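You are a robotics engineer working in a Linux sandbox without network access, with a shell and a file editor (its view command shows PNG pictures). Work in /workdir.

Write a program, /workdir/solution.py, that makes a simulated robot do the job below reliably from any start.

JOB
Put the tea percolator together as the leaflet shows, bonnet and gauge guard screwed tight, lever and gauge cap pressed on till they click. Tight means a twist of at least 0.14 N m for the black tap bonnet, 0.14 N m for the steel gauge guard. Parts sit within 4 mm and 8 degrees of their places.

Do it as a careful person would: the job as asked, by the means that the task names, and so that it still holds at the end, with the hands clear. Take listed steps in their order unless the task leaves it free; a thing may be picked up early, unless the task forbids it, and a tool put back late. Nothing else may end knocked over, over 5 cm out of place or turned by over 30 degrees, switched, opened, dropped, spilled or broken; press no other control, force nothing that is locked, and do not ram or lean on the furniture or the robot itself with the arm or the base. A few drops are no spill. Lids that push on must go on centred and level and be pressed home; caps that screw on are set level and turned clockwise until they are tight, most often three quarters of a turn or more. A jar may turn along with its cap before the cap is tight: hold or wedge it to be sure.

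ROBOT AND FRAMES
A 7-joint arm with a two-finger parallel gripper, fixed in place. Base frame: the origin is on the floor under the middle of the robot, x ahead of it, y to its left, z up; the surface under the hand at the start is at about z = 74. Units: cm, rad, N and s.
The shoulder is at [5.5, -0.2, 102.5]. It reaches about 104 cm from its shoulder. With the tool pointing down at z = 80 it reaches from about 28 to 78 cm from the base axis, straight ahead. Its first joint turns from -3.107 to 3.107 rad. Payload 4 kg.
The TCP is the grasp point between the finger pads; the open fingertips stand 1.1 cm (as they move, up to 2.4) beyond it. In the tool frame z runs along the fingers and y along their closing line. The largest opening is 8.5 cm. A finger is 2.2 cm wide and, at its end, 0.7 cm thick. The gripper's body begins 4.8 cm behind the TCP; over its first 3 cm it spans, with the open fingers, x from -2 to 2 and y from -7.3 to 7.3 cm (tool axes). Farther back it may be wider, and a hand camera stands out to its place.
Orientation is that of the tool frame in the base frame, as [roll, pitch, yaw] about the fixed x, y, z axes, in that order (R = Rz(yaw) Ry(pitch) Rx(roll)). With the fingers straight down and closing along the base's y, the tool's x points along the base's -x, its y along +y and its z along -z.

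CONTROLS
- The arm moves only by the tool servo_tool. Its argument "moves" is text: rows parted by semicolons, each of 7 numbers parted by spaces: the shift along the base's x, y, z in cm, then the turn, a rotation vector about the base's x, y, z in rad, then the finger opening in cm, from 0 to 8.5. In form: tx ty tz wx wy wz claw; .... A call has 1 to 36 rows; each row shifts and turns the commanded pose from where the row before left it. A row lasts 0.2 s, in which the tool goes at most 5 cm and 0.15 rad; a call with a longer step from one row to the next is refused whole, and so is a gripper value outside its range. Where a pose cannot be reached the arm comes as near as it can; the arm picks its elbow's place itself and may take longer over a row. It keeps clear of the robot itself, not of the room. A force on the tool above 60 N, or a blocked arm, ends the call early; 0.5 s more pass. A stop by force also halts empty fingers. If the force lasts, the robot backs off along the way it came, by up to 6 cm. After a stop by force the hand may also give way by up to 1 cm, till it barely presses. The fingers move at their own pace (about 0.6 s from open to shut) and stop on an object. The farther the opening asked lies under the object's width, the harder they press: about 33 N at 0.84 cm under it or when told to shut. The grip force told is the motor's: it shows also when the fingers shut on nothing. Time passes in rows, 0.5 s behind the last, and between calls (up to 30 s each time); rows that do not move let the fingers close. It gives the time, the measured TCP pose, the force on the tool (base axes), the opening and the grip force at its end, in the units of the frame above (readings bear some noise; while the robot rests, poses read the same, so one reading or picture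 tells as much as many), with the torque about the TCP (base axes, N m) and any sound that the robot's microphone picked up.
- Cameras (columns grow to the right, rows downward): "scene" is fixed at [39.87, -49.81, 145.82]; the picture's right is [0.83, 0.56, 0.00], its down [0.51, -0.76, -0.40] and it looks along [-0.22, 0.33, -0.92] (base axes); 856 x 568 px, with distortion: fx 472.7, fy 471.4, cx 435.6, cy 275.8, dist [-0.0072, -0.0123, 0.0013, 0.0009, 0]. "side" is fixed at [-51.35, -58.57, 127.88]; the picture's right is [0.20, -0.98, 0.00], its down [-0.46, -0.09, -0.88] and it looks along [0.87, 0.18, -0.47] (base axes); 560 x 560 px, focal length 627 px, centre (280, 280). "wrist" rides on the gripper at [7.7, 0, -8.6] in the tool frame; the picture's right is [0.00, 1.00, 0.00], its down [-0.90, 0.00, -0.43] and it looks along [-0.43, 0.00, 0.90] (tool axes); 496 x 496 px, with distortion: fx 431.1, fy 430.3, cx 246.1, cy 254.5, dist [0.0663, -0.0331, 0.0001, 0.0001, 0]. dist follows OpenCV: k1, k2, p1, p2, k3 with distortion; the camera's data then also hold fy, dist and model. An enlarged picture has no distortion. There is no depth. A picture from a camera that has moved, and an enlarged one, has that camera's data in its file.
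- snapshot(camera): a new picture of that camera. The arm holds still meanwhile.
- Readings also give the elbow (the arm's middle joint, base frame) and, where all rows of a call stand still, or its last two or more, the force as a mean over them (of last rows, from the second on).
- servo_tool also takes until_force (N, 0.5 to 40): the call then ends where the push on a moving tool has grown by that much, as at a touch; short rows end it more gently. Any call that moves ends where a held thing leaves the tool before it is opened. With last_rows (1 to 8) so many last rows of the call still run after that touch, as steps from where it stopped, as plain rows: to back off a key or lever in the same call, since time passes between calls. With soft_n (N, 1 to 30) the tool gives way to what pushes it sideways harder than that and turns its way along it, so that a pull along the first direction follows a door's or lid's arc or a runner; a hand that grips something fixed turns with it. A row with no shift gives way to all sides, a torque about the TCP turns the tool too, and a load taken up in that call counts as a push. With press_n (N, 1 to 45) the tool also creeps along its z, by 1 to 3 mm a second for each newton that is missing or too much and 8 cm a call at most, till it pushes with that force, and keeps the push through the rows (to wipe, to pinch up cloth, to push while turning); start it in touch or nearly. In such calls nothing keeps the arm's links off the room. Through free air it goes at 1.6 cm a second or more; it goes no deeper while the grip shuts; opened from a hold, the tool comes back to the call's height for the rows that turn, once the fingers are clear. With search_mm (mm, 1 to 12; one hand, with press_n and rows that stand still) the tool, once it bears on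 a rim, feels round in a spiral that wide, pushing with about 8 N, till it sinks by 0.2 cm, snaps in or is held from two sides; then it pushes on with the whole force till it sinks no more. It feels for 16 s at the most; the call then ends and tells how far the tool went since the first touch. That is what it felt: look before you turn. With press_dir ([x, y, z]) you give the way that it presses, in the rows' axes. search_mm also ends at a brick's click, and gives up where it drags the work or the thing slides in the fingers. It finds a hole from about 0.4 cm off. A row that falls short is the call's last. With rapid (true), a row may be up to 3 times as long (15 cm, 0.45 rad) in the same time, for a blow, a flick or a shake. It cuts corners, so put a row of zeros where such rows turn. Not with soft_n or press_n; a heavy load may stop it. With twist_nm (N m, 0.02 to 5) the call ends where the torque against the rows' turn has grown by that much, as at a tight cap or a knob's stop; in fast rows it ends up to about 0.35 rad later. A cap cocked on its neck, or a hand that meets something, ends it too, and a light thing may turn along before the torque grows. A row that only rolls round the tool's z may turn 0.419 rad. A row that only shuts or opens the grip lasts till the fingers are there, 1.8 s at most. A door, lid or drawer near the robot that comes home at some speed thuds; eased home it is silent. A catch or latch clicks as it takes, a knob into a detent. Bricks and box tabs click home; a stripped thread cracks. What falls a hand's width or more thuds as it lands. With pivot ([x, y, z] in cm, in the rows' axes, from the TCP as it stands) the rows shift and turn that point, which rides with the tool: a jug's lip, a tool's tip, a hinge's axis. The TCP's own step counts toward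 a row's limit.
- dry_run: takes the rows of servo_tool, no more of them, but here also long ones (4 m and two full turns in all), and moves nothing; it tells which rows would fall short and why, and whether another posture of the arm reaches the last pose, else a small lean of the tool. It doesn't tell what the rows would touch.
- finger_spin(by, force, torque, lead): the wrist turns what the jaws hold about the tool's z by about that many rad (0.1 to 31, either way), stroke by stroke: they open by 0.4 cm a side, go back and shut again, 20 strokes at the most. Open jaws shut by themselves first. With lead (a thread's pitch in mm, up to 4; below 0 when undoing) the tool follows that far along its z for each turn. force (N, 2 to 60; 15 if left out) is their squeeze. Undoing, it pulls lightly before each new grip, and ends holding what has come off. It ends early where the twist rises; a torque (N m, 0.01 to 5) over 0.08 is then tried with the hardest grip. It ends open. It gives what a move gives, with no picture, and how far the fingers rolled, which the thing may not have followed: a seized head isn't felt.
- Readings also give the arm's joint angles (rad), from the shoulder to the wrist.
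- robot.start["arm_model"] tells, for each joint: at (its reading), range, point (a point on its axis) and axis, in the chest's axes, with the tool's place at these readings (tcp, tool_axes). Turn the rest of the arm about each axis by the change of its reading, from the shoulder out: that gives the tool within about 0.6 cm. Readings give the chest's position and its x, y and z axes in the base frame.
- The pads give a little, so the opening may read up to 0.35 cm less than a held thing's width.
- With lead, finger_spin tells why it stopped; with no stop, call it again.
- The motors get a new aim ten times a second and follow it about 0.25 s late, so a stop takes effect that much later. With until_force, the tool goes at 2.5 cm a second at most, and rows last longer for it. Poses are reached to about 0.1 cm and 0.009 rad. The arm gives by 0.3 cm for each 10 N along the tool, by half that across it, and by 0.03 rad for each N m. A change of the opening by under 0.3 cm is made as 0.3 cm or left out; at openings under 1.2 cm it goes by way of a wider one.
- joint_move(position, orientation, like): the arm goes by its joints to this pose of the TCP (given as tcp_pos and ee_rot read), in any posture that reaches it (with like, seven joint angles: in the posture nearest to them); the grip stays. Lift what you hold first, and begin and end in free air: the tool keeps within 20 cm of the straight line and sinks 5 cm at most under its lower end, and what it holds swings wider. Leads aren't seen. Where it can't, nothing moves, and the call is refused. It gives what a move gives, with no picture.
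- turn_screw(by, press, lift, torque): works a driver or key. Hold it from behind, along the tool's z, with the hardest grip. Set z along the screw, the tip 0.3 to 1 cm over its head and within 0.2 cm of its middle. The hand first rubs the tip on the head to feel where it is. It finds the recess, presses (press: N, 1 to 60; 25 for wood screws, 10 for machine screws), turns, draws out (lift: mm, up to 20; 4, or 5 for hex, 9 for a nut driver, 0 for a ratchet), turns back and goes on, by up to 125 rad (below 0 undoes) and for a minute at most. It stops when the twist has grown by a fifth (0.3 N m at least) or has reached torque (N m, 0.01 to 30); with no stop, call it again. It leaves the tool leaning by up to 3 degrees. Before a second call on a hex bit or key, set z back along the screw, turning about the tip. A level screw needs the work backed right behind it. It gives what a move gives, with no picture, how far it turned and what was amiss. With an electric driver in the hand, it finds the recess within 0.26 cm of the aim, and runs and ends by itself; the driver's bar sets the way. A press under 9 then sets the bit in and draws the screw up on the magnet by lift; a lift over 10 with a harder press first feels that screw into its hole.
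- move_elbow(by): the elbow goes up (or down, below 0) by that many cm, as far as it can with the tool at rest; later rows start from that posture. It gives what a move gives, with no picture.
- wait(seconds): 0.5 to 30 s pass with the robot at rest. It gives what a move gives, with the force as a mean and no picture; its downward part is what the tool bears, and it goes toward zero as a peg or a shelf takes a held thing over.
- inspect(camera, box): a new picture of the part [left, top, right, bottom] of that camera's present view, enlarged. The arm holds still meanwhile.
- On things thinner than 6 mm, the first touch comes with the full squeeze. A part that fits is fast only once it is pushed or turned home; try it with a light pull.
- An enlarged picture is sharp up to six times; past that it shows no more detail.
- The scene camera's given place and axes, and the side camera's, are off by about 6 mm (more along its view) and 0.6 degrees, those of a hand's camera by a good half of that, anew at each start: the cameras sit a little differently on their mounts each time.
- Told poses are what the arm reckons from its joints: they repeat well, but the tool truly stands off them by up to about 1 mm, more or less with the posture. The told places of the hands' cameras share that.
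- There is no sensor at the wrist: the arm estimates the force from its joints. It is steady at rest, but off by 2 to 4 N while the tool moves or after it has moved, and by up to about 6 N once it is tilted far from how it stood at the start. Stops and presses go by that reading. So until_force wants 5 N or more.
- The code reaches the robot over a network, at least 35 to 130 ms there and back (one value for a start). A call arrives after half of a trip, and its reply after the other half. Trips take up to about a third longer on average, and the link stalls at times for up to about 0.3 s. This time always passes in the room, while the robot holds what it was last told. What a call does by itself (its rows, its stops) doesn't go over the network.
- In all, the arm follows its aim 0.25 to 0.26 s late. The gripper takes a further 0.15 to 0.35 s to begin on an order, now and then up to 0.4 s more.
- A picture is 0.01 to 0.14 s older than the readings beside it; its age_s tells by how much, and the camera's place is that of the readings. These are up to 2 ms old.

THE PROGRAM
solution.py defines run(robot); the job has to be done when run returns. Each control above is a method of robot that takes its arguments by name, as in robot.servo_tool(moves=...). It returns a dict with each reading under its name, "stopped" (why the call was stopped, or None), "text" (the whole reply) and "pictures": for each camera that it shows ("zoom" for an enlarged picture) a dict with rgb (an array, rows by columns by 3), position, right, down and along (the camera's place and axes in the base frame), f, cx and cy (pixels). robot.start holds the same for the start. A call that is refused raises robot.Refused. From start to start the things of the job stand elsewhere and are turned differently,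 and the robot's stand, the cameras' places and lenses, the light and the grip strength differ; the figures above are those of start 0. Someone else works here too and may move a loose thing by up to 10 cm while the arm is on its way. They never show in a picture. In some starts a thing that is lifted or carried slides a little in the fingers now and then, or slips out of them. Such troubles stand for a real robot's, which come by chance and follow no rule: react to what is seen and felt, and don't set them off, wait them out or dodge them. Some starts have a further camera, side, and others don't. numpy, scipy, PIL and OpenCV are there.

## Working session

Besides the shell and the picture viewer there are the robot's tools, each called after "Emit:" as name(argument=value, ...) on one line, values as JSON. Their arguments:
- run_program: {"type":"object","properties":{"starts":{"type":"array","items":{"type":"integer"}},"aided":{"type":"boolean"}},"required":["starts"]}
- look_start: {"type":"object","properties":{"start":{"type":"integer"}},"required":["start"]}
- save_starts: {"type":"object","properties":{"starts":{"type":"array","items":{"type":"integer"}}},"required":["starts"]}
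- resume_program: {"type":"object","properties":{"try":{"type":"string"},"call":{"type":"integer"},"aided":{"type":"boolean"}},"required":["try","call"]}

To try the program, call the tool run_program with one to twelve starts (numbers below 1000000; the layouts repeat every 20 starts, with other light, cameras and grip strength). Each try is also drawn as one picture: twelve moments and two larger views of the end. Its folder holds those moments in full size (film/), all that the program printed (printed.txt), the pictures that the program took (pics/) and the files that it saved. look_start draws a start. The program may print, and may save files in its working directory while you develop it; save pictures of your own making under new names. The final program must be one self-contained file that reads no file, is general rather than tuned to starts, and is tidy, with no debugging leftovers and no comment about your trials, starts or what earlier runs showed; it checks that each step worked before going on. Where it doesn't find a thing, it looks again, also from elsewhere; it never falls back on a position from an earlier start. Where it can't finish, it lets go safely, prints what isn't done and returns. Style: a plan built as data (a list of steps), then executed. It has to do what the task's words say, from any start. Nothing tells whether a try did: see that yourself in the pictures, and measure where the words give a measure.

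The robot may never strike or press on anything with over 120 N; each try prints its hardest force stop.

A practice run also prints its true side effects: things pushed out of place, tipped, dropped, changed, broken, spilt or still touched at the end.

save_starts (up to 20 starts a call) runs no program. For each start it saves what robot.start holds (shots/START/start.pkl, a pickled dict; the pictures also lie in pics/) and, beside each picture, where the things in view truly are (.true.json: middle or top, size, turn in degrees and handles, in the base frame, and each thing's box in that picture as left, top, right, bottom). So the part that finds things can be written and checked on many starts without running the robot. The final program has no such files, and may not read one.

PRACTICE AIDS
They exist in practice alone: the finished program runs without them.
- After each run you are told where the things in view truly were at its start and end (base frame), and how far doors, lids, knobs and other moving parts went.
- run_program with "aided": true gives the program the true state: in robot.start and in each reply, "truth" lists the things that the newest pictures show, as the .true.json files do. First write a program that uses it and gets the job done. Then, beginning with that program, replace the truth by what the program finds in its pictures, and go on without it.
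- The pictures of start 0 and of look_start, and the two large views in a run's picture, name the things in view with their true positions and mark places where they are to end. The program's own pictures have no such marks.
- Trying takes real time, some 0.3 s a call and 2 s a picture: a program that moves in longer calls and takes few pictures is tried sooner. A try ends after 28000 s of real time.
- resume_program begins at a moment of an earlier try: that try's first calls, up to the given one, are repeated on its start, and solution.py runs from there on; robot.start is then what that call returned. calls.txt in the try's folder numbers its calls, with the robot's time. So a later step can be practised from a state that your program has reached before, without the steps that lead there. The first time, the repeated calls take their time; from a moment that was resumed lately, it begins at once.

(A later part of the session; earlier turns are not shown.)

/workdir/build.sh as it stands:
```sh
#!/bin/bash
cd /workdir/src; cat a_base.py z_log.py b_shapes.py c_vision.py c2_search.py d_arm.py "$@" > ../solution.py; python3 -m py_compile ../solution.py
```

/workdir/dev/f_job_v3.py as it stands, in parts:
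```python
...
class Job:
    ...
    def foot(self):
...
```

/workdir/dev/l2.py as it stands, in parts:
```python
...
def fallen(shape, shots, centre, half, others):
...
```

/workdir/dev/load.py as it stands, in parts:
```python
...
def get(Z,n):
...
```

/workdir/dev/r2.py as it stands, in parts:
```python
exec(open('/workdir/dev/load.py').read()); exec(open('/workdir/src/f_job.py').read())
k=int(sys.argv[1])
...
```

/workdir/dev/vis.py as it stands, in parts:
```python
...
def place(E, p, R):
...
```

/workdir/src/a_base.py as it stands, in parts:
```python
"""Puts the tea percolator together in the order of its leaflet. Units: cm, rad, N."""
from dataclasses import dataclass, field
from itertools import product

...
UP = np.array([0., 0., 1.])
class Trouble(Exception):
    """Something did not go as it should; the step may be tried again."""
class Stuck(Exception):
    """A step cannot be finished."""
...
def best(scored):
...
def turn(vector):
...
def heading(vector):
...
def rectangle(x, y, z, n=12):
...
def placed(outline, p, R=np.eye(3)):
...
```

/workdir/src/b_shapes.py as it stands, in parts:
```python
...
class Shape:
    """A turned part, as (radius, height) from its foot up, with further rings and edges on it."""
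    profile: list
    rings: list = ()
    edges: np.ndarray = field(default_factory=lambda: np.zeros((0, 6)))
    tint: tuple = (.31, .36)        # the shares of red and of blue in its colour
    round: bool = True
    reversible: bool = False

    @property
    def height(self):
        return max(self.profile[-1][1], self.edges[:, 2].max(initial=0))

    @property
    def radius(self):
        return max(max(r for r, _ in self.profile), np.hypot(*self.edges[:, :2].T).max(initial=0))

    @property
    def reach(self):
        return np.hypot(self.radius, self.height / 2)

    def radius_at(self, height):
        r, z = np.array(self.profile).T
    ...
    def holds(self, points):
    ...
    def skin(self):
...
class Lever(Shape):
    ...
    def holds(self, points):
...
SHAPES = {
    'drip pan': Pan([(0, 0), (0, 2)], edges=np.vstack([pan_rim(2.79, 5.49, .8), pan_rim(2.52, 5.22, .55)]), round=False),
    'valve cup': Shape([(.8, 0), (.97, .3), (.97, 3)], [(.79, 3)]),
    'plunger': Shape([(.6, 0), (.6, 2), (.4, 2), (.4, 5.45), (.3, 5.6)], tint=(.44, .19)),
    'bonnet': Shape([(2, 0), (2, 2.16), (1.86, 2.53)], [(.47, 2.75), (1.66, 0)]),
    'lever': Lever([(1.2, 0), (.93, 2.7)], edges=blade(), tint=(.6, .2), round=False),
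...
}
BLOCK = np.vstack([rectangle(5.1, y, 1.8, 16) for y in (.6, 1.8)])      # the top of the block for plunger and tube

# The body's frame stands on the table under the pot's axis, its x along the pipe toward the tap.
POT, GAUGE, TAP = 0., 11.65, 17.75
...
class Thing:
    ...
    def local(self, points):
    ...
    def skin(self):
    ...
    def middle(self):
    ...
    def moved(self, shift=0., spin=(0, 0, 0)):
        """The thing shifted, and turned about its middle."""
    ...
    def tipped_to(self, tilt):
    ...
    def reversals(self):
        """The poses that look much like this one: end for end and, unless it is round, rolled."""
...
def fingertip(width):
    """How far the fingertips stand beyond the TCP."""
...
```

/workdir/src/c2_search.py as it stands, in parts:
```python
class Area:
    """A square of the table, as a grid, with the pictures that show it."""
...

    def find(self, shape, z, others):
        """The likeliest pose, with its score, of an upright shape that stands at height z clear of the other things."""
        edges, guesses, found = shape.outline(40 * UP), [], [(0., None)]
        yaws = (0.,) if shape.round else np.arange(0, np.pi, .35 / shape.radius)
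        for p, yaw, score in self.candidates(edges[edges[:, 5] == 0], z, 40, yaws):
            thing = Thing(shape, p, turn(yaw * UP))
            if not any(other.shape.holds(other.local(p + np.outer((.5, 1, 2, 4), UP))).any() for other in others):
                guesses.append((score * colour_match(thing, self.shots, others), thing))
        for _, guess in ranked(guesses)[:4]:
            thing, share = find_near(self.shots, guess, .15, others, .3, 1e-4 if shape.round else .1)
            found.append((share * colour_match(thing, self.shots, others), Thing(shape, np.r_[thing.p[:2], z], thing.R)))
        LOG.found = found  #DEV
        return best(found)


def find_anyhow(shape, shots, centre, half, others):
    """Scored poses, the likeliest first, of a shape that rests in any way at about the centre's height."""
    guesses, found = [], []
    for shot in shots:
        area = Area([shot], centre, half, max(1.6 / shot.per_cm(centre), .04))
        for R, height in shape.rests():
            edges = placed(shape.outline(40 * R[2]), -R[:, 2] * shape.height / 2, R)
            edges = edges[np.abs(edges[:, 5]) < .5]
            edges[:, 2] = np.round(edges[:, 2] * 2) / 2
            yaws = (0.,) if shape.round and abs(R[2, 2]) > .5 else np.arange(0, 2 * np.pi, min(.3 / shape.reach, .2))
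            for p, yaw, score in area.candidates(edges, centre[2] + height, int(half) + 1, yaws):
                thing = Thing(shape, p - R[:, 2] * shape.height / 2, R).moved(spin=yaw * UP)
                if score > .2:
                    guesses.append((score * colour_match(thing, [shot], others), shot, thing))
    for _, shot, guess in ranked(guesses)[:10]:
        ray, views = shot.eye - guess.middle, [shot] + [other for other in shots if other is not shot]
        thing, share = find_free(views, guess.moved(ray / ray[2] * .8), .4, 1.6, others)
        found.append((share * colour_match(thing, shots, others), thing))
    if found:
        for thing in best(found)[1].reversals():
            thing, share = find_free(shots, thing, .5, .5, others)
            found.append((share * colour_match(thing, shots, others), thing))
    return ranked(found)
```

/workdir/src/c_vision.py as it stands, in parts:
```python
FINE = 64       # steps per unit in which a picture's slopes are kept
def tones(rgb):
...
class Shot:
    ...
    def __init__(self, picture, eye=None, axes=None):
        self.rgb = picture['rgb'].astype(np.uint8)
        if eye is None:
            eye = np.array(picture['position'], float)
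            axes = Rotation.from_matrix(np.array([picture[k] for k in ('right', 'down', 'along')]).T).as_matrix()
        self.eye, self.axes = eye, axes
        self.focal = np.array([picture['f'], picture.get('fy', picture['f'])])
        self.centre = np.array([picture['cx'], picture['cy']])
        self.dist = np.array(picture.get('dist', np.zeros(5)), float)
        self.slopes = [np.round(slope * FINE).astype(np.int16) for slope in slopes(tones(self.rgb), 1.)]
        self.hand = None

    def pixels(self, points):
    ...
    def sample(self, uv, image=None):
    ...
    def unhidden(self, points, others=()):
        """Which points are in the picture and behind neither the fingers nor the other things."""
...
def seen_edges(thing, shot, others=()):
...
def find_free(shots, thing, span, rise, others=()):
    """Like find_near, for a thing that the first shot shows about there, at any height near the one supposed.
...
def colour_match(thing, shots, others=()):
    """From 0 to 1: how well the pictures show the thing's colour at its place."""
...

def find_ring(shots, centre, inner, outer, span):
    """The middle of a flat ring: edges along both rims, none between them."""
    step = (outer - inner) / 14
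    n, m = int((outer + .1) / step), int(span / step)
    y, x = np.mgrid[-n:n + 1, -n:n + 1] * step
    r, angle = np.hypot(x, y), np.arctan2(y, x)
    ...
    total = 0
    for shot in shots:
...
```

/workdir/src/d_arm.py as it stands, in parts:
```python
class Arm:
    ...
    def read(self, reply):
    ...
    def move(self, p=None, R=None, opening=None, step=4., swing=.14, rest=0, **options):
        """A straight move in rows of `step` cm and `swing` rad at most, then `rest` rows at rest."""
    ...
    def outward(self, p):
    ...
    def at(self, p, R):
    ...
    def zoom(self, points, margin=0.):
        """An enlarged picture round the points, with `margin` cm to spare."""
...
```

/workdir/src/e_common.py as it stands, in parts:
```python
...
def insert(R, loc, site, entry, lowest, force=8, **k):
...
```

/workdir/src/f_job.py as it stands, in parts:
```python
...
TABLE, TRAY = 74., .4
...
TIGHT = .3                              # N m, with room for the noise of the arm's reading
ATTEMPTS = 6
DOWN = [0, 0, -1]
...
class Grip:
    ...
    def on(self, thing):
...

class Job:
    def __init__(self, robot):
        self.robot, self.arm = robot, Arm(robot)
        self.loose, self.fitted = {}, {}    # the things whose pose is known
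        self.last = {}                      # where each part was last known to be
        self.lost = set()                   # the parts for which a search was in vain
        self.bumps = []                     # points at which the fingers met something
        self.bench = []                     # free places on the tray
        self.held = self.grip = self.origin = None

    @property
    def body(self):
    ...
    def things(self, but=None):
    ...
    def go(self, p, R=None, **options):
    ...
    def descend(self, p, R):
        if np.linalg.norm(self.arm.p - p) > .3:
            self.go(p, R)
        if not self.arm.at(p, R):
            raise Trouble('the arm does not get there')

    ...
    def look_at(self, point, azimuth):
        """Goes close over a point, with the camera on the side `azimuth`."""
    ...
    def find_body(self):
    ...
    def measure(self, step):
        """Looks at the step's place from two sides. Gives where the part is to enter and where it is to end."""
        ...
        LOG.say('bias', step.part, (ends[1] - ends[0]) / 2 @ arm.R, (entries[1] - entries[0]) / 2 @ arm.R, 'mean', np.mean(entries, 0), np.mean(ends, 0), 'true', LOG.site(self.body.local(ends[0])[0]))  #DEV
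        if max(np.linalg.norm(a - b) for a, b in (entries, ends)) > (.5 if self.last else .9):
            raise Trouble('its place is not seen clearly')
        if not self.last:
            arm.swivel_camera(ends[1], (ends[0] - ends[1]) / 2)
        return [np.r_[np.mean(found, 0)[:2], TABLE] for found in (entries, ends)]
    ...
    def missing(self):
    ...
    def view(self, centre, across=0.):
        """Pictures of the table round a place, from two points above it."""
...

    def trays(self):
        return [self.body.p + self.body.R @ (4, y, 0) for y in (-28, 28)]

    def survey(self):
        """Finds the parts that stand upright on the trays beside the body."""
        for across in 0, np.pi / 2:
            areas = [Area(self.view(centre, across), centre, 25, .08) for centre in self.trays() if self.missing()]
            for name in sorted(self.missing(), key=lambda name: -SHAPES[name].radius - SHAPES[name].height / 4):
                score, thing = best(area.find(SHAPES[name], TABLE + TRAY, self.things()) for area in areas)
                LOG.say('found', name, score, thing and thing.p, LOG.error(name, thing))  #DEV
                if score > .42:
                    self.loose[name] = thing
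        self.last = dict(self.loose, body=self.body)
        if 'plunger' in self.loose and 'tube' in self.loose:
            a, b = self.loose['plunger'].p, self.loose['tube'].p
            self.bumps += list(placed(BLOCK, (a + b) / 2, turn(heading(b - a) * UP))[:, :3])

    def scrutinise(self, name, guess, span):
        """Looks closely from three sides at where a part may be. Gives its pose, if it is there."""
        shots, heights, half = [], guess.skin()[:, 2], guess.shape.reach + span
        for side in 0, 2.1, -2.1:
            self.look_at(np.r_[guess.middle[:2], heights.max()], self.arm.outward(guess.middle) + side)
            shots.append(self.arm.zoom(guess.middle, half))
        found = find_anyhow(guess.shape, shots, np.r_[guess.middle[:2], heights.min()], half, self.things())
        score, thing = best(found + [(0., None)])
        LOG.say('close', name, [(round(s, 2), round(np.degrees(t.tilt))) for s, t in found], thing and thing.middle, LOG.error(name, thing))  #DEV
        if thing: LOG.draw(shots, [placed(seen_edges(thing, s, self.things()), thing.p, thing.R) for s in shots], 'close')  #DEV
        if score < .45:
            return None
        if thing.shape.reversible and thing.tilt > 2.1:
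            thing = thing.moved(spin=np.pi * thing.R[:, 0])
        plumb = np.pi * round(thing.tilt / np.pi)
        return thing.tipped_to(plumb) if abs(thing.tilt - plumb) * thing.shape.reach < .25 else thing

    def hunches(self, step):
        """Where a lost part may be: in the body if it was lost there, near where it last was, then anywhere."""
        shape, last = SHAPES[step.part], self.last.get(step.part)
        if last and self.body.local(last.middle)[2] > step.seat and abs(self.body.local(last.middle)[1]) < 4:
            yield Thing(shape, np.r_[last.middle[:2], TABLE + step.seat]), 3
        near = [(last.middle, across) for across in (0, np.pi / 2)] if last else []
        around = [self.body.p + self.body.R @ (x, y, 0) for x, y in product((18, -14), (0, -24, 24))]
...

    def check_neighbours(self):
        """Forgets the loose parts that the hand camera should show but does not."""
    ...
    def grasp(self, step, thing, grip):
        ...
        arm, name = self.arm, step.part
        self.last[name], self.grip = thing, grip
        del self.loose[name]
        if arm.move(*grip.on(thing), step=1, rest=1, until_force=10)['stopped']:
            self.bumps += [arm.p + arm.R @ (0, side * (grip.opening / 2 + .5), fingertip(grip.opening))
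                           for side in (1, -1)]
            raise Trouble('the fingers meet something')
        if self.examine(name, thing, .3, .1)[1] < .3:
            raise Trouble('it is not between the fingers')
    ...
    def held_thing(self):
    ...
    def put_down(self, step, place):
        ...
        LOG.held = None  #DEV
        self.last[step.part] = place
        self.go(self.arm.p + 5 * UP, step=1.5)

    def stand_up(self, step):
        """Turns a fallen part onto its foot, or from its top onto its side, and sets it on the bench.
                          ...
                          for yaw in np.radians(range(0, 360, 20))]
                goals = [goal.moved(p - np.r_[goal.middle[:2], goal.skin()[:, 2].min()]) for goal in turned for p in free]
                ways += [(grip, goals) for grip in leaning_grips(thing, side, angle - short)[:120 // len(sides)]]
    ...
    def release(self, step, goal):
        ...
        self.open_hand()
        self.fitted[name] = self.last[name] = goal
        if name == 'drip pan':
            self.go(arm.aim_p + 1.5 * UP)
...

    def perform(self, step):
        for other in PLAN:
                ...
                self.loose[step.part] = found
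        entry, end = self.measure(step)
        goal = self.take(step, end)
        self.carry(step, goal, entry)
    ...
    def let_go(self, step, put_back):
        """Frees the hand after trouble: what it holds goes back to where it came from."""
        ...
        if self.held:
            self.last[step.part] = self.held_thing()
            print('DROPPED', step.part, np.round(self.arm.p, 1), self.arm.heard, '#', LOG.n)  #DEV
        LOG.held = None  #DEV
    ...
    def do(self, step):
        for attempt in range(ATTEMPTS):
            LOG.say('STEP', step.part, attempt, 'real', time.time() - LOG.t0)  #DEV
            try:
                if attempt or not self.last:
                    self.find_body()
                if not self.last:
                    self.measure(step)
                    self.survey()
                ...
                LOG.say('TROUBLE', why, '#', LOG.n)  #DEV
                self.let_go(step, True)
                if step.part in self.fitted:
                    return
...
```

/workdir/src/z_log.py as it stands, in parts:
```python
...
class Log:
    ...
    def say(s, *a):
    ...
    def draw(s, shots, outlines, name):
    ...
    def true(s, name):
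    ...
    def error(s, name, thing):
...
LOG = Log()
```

```bash
cd /workdir/src; cp -r /workdir/src /workdir/dev/src_ctx6; python3 - <<'E'
import re
def sub(f, a, b, n=1):
    s=open(f).read(); assert s.count(a)>=1, (f,a); assert n!=1 or s.count(a)==1,(f,a,s.count(a)); open(f,'w').write(s.replace(a,b))
sub('a_base.py','from dataclasses import dataclass, field\n','from copy import copy\nfrom dataclasses import dataclass, field\nfrom functools import cached_property\n')
sub('c_vision.py','''        self.slopes = [np.round(slope * FINE).astype(np.int16) for slope in slopes(tones(self.rgb), 1.)]
        self.hand = None
''','''        self.hand = None        # the tool's pose and opening, if the hand camera took it
        self.earlier = None     # an earlier shot from the same point, if there is one

    @cached_property
    def slopes(self):
        return [np.round(slope * FINE).astype(np.int16) for slope in slopes(tones(self.rgb), 1.)]
''')
sub('c_vision.py','''def find_ring(''','''def is_new(thing, shots, others):
    """False if an earlier shot shows the same at the thing's place."""
    points = thing.shape.skin() * (.7, .7, 1) @ thing.R.T + thing.p
    points = points[::len(points) // 120 + 1]
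    for shot in shots:
        if shot.earlier:
            now, then = (tones(view.sample(view.pixels(points)[None])[0]) for view in (shot, shot.earlier))
            changes = np.linalg.norm(now - then, axis=1)[shot.unhidden(points, others)]
            if len(changes) > 8 and np.median(changes) < 21:
                return False
    return True


def find_ring(''')
sub('c2_search.py','''    def find(self, shape, z, others):
        """The likeliest pose, with its score, of an upright shape that stands at height z clear of the other things."""
''','''    def find(self, shape, z, others, allowed=lambda p: True):
        """The likeliest pose, with its score, of an upright shape that stands at height z clear of the other things."""
''')
sub('c2_search.py','''            if not any(other.shape.holds(other.local(p + np.outer((.5, 1, 2, 4), UP))).any() for other in others):
''','''            spine = p + np.outer((.5, 1, 2, 4), UP)
            if allowed(p) and not any(other.shape.holds(other.local(spine)).any() for other in others):
''')
sub('c2_search.py','''    guesses, found = [], []
    for shot in shots:
''','''    guesses, found = [], []

    def look_again(thing, views, span, rise):
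        thing, share = find_free(views, thing, span, rise, others)
        found.append((share * colour_match(thing, shots, others) * is_new(thing, shots, others), thing))

    for shot in shots:
''')
sub('c2_search.py','''                if score > .2:
''','''                if score > .2 and is_new(thing, [shot], others):
''')
sub('c2_search.py','''        thing, share = find_free(views, guess.moved(ray / ray[2] * .8), .4, 1.6, others)
        found.append((share * colour_match(thing, shots, others), thing))
    if found:
        for thing in best(found)[1].reversals():
            thing, share = find_free(shots, thing, .5, .5, others)
            found.append((share * colour_match(thing, shots, others), thing))
''','''        look_again(guess.moved(ray / ray[2] * .8), views, .4, 1.6)
    for guess in best(found)[1].reversals() if found else ():
        look_again(guess, shots, .5, .5)
''')
sub('b_shapes.py','''    @property
    def tilt(self):''','''    @property
    def bottom(self):
        return self.skin()[:, 2].min()

    @property
    def tilt(self):''')
sub('b_shapes.py','''BLOCK = np.vstack([rectangle(5.1, y, 1.8, 16) for y in (.6, 1.8)])      # the top of the block for plunger and tube
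''','''# Plunger and tube stand in a block: its top, and how far apart its holes are.
BLOCK, HOLES = np.vstack([rectangle(5.1, y, 1.8, 16) for y in (.6, 1.8)]), 6.
''')

f='f_job.py'
sub(f,'ATTEMPTS = 6','ATTEMPTS = 10')
sub(f,'''        self.last = {}                      # where each part was last known to be
''','''        self.traces = {}                    # for each part the poses to try first if it is lost
        self.views = []                     # places on the table, each with pictures of how it looked
''')
sub(f,'''        self.held = self.grip = self.origin = None
''','''        self.held = self.grip = self.origin = None
        self.wary = False                   # whether the hand feels its way down
''')
sub(f,'''            self.go(p, R)
        if not self.arm.at(p, R):''','''            self.go(p, R, **({'step': 1, 'until_force': 18} if self.wary else {}))
        if not self.arm.at(p, R):''')
sub(f,'''> (.5 if self.last else .9):''','''> (.5 if self.views else .9):''')
sub(f,'''        if not self.last:
            arm.swivel_camera''','''        if not self.views:
            arm.swivel_camera''')
s=open(f).read()
a=s.index('    def trays(self):'); b=s.index('    def check_neighbours(self):')
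s=s[:a]+'''    def trays(self):
        return [self.body.p + self.body.R @ (4, y, 0) for y in (-28, 28)]

    def spot(self, name, areas):
        """Notes where an upright part stands, if the areas show it. The tube is sought in the plunger's block."""
        if name != 'tube':
            score, thing = best(area.find(SHAPES[name], TABLE + TRAY, self.things()) for area in areas)
        elif 'plunger' in self.loose:
            hole = self.loose['plunger'].p
            score, thing = best(Area(area.shots, hole, HOLES + 2, area.step).find(
                SHAPES[name], TABLE + TRAY, self.things(), lambda p: abs(np.linalg.norm(p - hole) - HOLES) < .5)
                for area in areas)
        else:
            return
        LOG.say('found', name, score, thing and thing.p, LOG.error(name, thing))  #DEV
        if score > (.33 if name == 'tube' else .42):
            self.loose[name], self.traces[name] = thing, [thing]

    def survey(self):
        """Finds the parts that stand upright on the trays beside the body, the large ones first."""
        views = [(centre, self.view(centre)) for centre in self.trays()]
        for again in False, True:
            if self.missing():
                areas = [Area(self.view(centre, np.pi / 2) if again else [copy(shot) for shot in shots], centre, 25, .08)
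                         for centre, shots in views]
                for name in sorted(self.missing(), key=lambda name: (name == 'tube', -SHAPES[name].reach)):
                    self.spot(name, areas)
        self.views = views
        if 'plunger' in self.loose and 'tube' in self.loose:
            a, b = self.loose['plunger'].p, self.loose['tube'].p
            self.bumps += list(placed(BLOCK, (a + b) / 2, turn(heading(b - a) * UP))[:, :3])

    def close_shots(self, guess, half):
        """Close pictures of a place from three sides, or from those that the hand can get to."""
        shots, top = [], np.r_[guess.middle[:2], guess.skin()[:, 2].max()]
        for side in 0, 2.1, -2.1:
            try:
                self.look_at(top, self.arm.outward(top) + side)
                shots.append(self.arm.zoom(guess.middle, half))
            except Trouble as why:
                print(f'a look is left out: {why}')
        return shots

    def scrutinise(self, name, guess, span, turned=True):
        """Looks closely at where a part may be, `turned` in any way or else as guessed. Gives its pose, if it is there."""
        half, others = guess.shape.reach + span, self.things()
        shots = self.close_shots(guess, half)
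        if len(shots) < 2:
            return None
        if turned:
            found = find_anyhow(guess.shape, shots, np.r_[guess.middle[:2], guess.bottom], half, others)
            found = [(score, thing) for score, thing in found if -.6 < thing.bottom - TABLE < 3.4]
        else:
            thing, share = find_free(shots, guess.moved(.8 * UP), span, 1.4, others)
            found = [(share * colour_match(thing, shots, others), thing)]
        score, thing = best(found + [(0., None)])
        LOG.say('close', name, turned, [(round(s, 2), round(np.degrees(t.tilt))) for s, t in found[:6]], thing and thing.middle, LOG.error(name, thing))  #DEV
        if thing: LOG.draw(shots, [placed(seen_edges(thing, s, self.things()), thing.p, thing.R) for s in shots], 'close')  #DEV
        return at_rest(thing) if score > .45 else None

    def hunches(self, name):
        """Where a lost part may be: where the table has changed, the nearest places first, then anywhere."""
        last = self.traces.get(name, [self.body])[0].middle
        around = [self.body.p + self.body.R @ (x, y, 0) for x, y in product((18, -14), (0, -24, 24))]
        views = sorted(self.views, key=lambda view: np.linalg.norm(view[0] - last))
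        for centre, earlier in views + [(centre, []) for centre in [last] + self.trays() + around]:
            floor, shots = np.r_[centre[:2], TABLE + TRAY], self.view(centre, 0 if earlier else np.pi / 2)
            for shot, old in zip(shots, earlier):
                shot.earlier = old
            found = find_anyhow(SHAPES[name], shots, floor, 22, self.things())
            LOG.say('wide', name, bool(earlier), [(round(s, 2), np.round(t.middle, 1).tolist()) for s, t in found[:4]], LOG.true(name) and LOG.true(name)['centre'])  #DEV
            yield from [thing for score, thing in found if score > max(.3, .6 * found[0][0])]

    def search(self, name):
        """Looks for a part that has been moved or has fallen. Gives its pose, or None."""
        tried = []
        for guess in self.traces.get(name, []):
            thing = self.scrutinise(name, guess, .8, False)
            if thing:
                return thing
        for guess in self.hunches(name):
            if len(tried) < 12 and all(np.linalg.norm(guess.middle - place) > 1.5 for place in tried):
                tried.append(guess.middle)
                thing = self.scrutinise(name, guess, 1.5)
                if thing:
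                    return thing
        return None

'''+s[b:]
open(f,'w').write(s)
sub(f,'''class Job:
''','''def at_rest(thing):
    """A part's measured pose, set plumb where it nearly is, and onto the tray or the table where it is near them."""
    if thing.shape.reversible and thing.tilt > 2.1:
        thing = thing.moved(spin=np.pi * thing.R[:, 0])
    plumb = np.pi * round(thing.tilt / np.pi)
    if abs(thing.tilt - plumb) * thing.shape.reach < .25:
        thing = thing.tipped_to(plumb)
    height = thing.bottom - TABLE
    return thing.moved((TRAY * (height > TRAY / 2) - height) * UP) if height < 2 * TRAY else thing


class Job:
''')
sub(f,'''        self.last[name], self.grip = thing, grip
        del self.loose[name]
        if arm.move(*grip.on(thing), step=1, rest=1, until_force=10)['stopped']:
            self.bumps += [arm.p + arm.R @ (0, side * (grip.opening / 2 + .5), fingertip(grip.opening))
                           for side in (1, -1)]
            raise Trouble('the fingers meet something')
''','''        self.traces[name], self.grip = [thing], grip
        del self.loose[name]
        if arm.move(*grip.on(thing), step=1, rest=1, until_force=10)['stopped']:
            tips = [arm.p + arm.R @ (0, side * (grip.opening / 2 + .5), fingertip(grip.opening)) for side in (1, -1)]
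            rise = arm.p[2] + .35 - grip.on(thing)[0][2]
            if rise > .8:
                self.bumps += tips
                raise Trouble('the fingers meet something')
            thing = thing.moved(max(rise, 0) * UP)
            arm.move(*grip.on(thing))
''')
sub(f,"        self.last[step.part] = place\n","        self.traces[step.part] = [place]\n")
sub(f,"        self.fitted[name] = self.last[name] = goal\n","        self.fitted[name], self.traces[name] = goal, [goal]\n")
sub(f,'''goal.skin()[:, 2].min()]) for goal in turned''','''goal.bottom]) for goal in turned''')
s=open(f).read()
a=s.index('    def perform(self, step):'); b=s.index('        entry, end = self.measure(step)\n        goal')
s=s[:a]+'''    def prepare(self, step):
        """Makes sure that the loose parts' places are known, and that the step's part stands on its foot."""
        for name in self.missing():
            if name == step.part or name not in self.lost:
                thing = self.search(name)
                if thing:
                    self.loose[name], self.traces[name] = thing, [thing]
                else:
                    self.lost.add(name)
        if step.part not in self.loose:
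            raise Stuck('it is not found')
        if not self.bench:
            pan = self.loose['drip pan']
            self.bench = [np.r_[(pan.p + y * pan.R[:, 1])[:2], TABLE + TRAY] for y in (-3, 0, 3)]
        if 'drip pan' in self.fitted and len(self.views) < 3:
            front = self.body.p + self.body.R @ (TAP - 2, 0, 0)
            self.views.append((front, self.view(front)))
        for _ in range(3):
            if self.loose[step.part].tilt > .6:
                self.stand_up(step)
                found = self.scrutinise(step.part, self.traces[step.part][0], 3)
                if not found:
                    raise Trouble('it has rolled away')
                self.loose[step.part] = found

    def perform(self, step):
        self.prepare(step)
'''+s[b:]
open(f,'w').write(s)
sub(f,'''            self.last[step.part] = self.held_thing()
''','''            last = self.held_thing()
            if last.p[2] > TABLE + step.seat - 1 and abs(self.body.local(last.middle)[1]) < 2:
                self.traces[step.part].insert(0, Thing(last.shape, np.r_[last.p[:2], TABLE + step.seat], last.R))
''')
sub(f,'''                if attempt or not self.last:
                    self.find_body()
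                if not self.last:
''','''                if attempt or not self.views:
                    self.find_body()
                if not self.views:
''')
sub(f,'''                self.let_go(step, True)
''','''                self.wary = True
                self.let_go(step, True)
''')
sub(f,'''            LOG.say('STEP', step.part''','''            LOG.say('STEP', step.part''')
E
grep -n "self.last" f_job.py; cd ..; ./build.sh f_job.py; cat dev/r2.py | head -30
```

```text
exec(open('/workdir/dev/load.py').read()); exec(open('/workdir/src/f_job.py').read())
k=int(sys.argv[1])
class Rb: start=pickle.load(open(f'/workdir/shots/{k}/start.pkl','rb'))
job=Job(Rb); arm=job.arm; T=truth(k); job.fitted['body']=true_body(k)
for s in PLAN:
    t=T.get(s.part.split()[-1])
    if t: job.loose[s.part]=Thing(SHAPES[s.part],np.r_[t['centre'][:2],74.4],turn(np.radians(t['yaw']+270)*UP))
if 'plunger' in job.loose and 'tube' in job.loose:
    a, b = job.loose['plunger'].p, job.loose['tube'].p
    job.bumps += list(placed(BLOCK, (a + b) / 2, turn(heading(b - a) * UP))[:, :3])
out=''; t0=time.time()
for i,step in enumerate(PLAN):
    if step.part not in job.loose: out+=' %s?'%step.part[-4:]; continue
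    name,thing=step.part,job.loose[step.part]; seat=job.body.p+job.body.R@((TAP,GAUGE,POT)[(i>4)+(i>8)],0,step.seat)
    turns=[turn(y*UP)@thing.R for y in np.radians(range(0,360,15))] if thing.shape.round else [turn(np.pi*UP*(job.body.R[:,0]@thing.R[:,0]<0))@job.body.R]
    try:
        g,goal=job.choose(name,[(g,[Thing(thing.shape,seat,R) for R in turns]) for g in grips(step)])
        m=job.merit(*g.on(thing),g.opening,job.obstacles(thing.p,name),1.2),job.merit(*g.on(goal),g.width+1,job.obstacles(seat,name),.8)
        lean=round(np.degrees(np.arccos(min(1,-g.R[2,2]))))
        if lean or min(m)<.55: out+=' %s %d %.1f/%.1f;'%(name[-4:],lean,*m)
    except Stuck as e: out+=' %s STUCK;'%name; goal=Thing(thing.shape,seat)
    del job.loose[name]; job.fitted[name]=goal
print(k,out,round(time.time()-t0))
```

```bash
cd /workdir; sed -i "s/key=lambda name: (name == 'tube', -SHAPES\[name\].reach))/key=lambda name: (name == 'tube', -SHAPES[name].radius - SHAPES[name].height \/ 4))/" src/f_job.py; ./build.sh f_job.py
```

```text
(no output)
```

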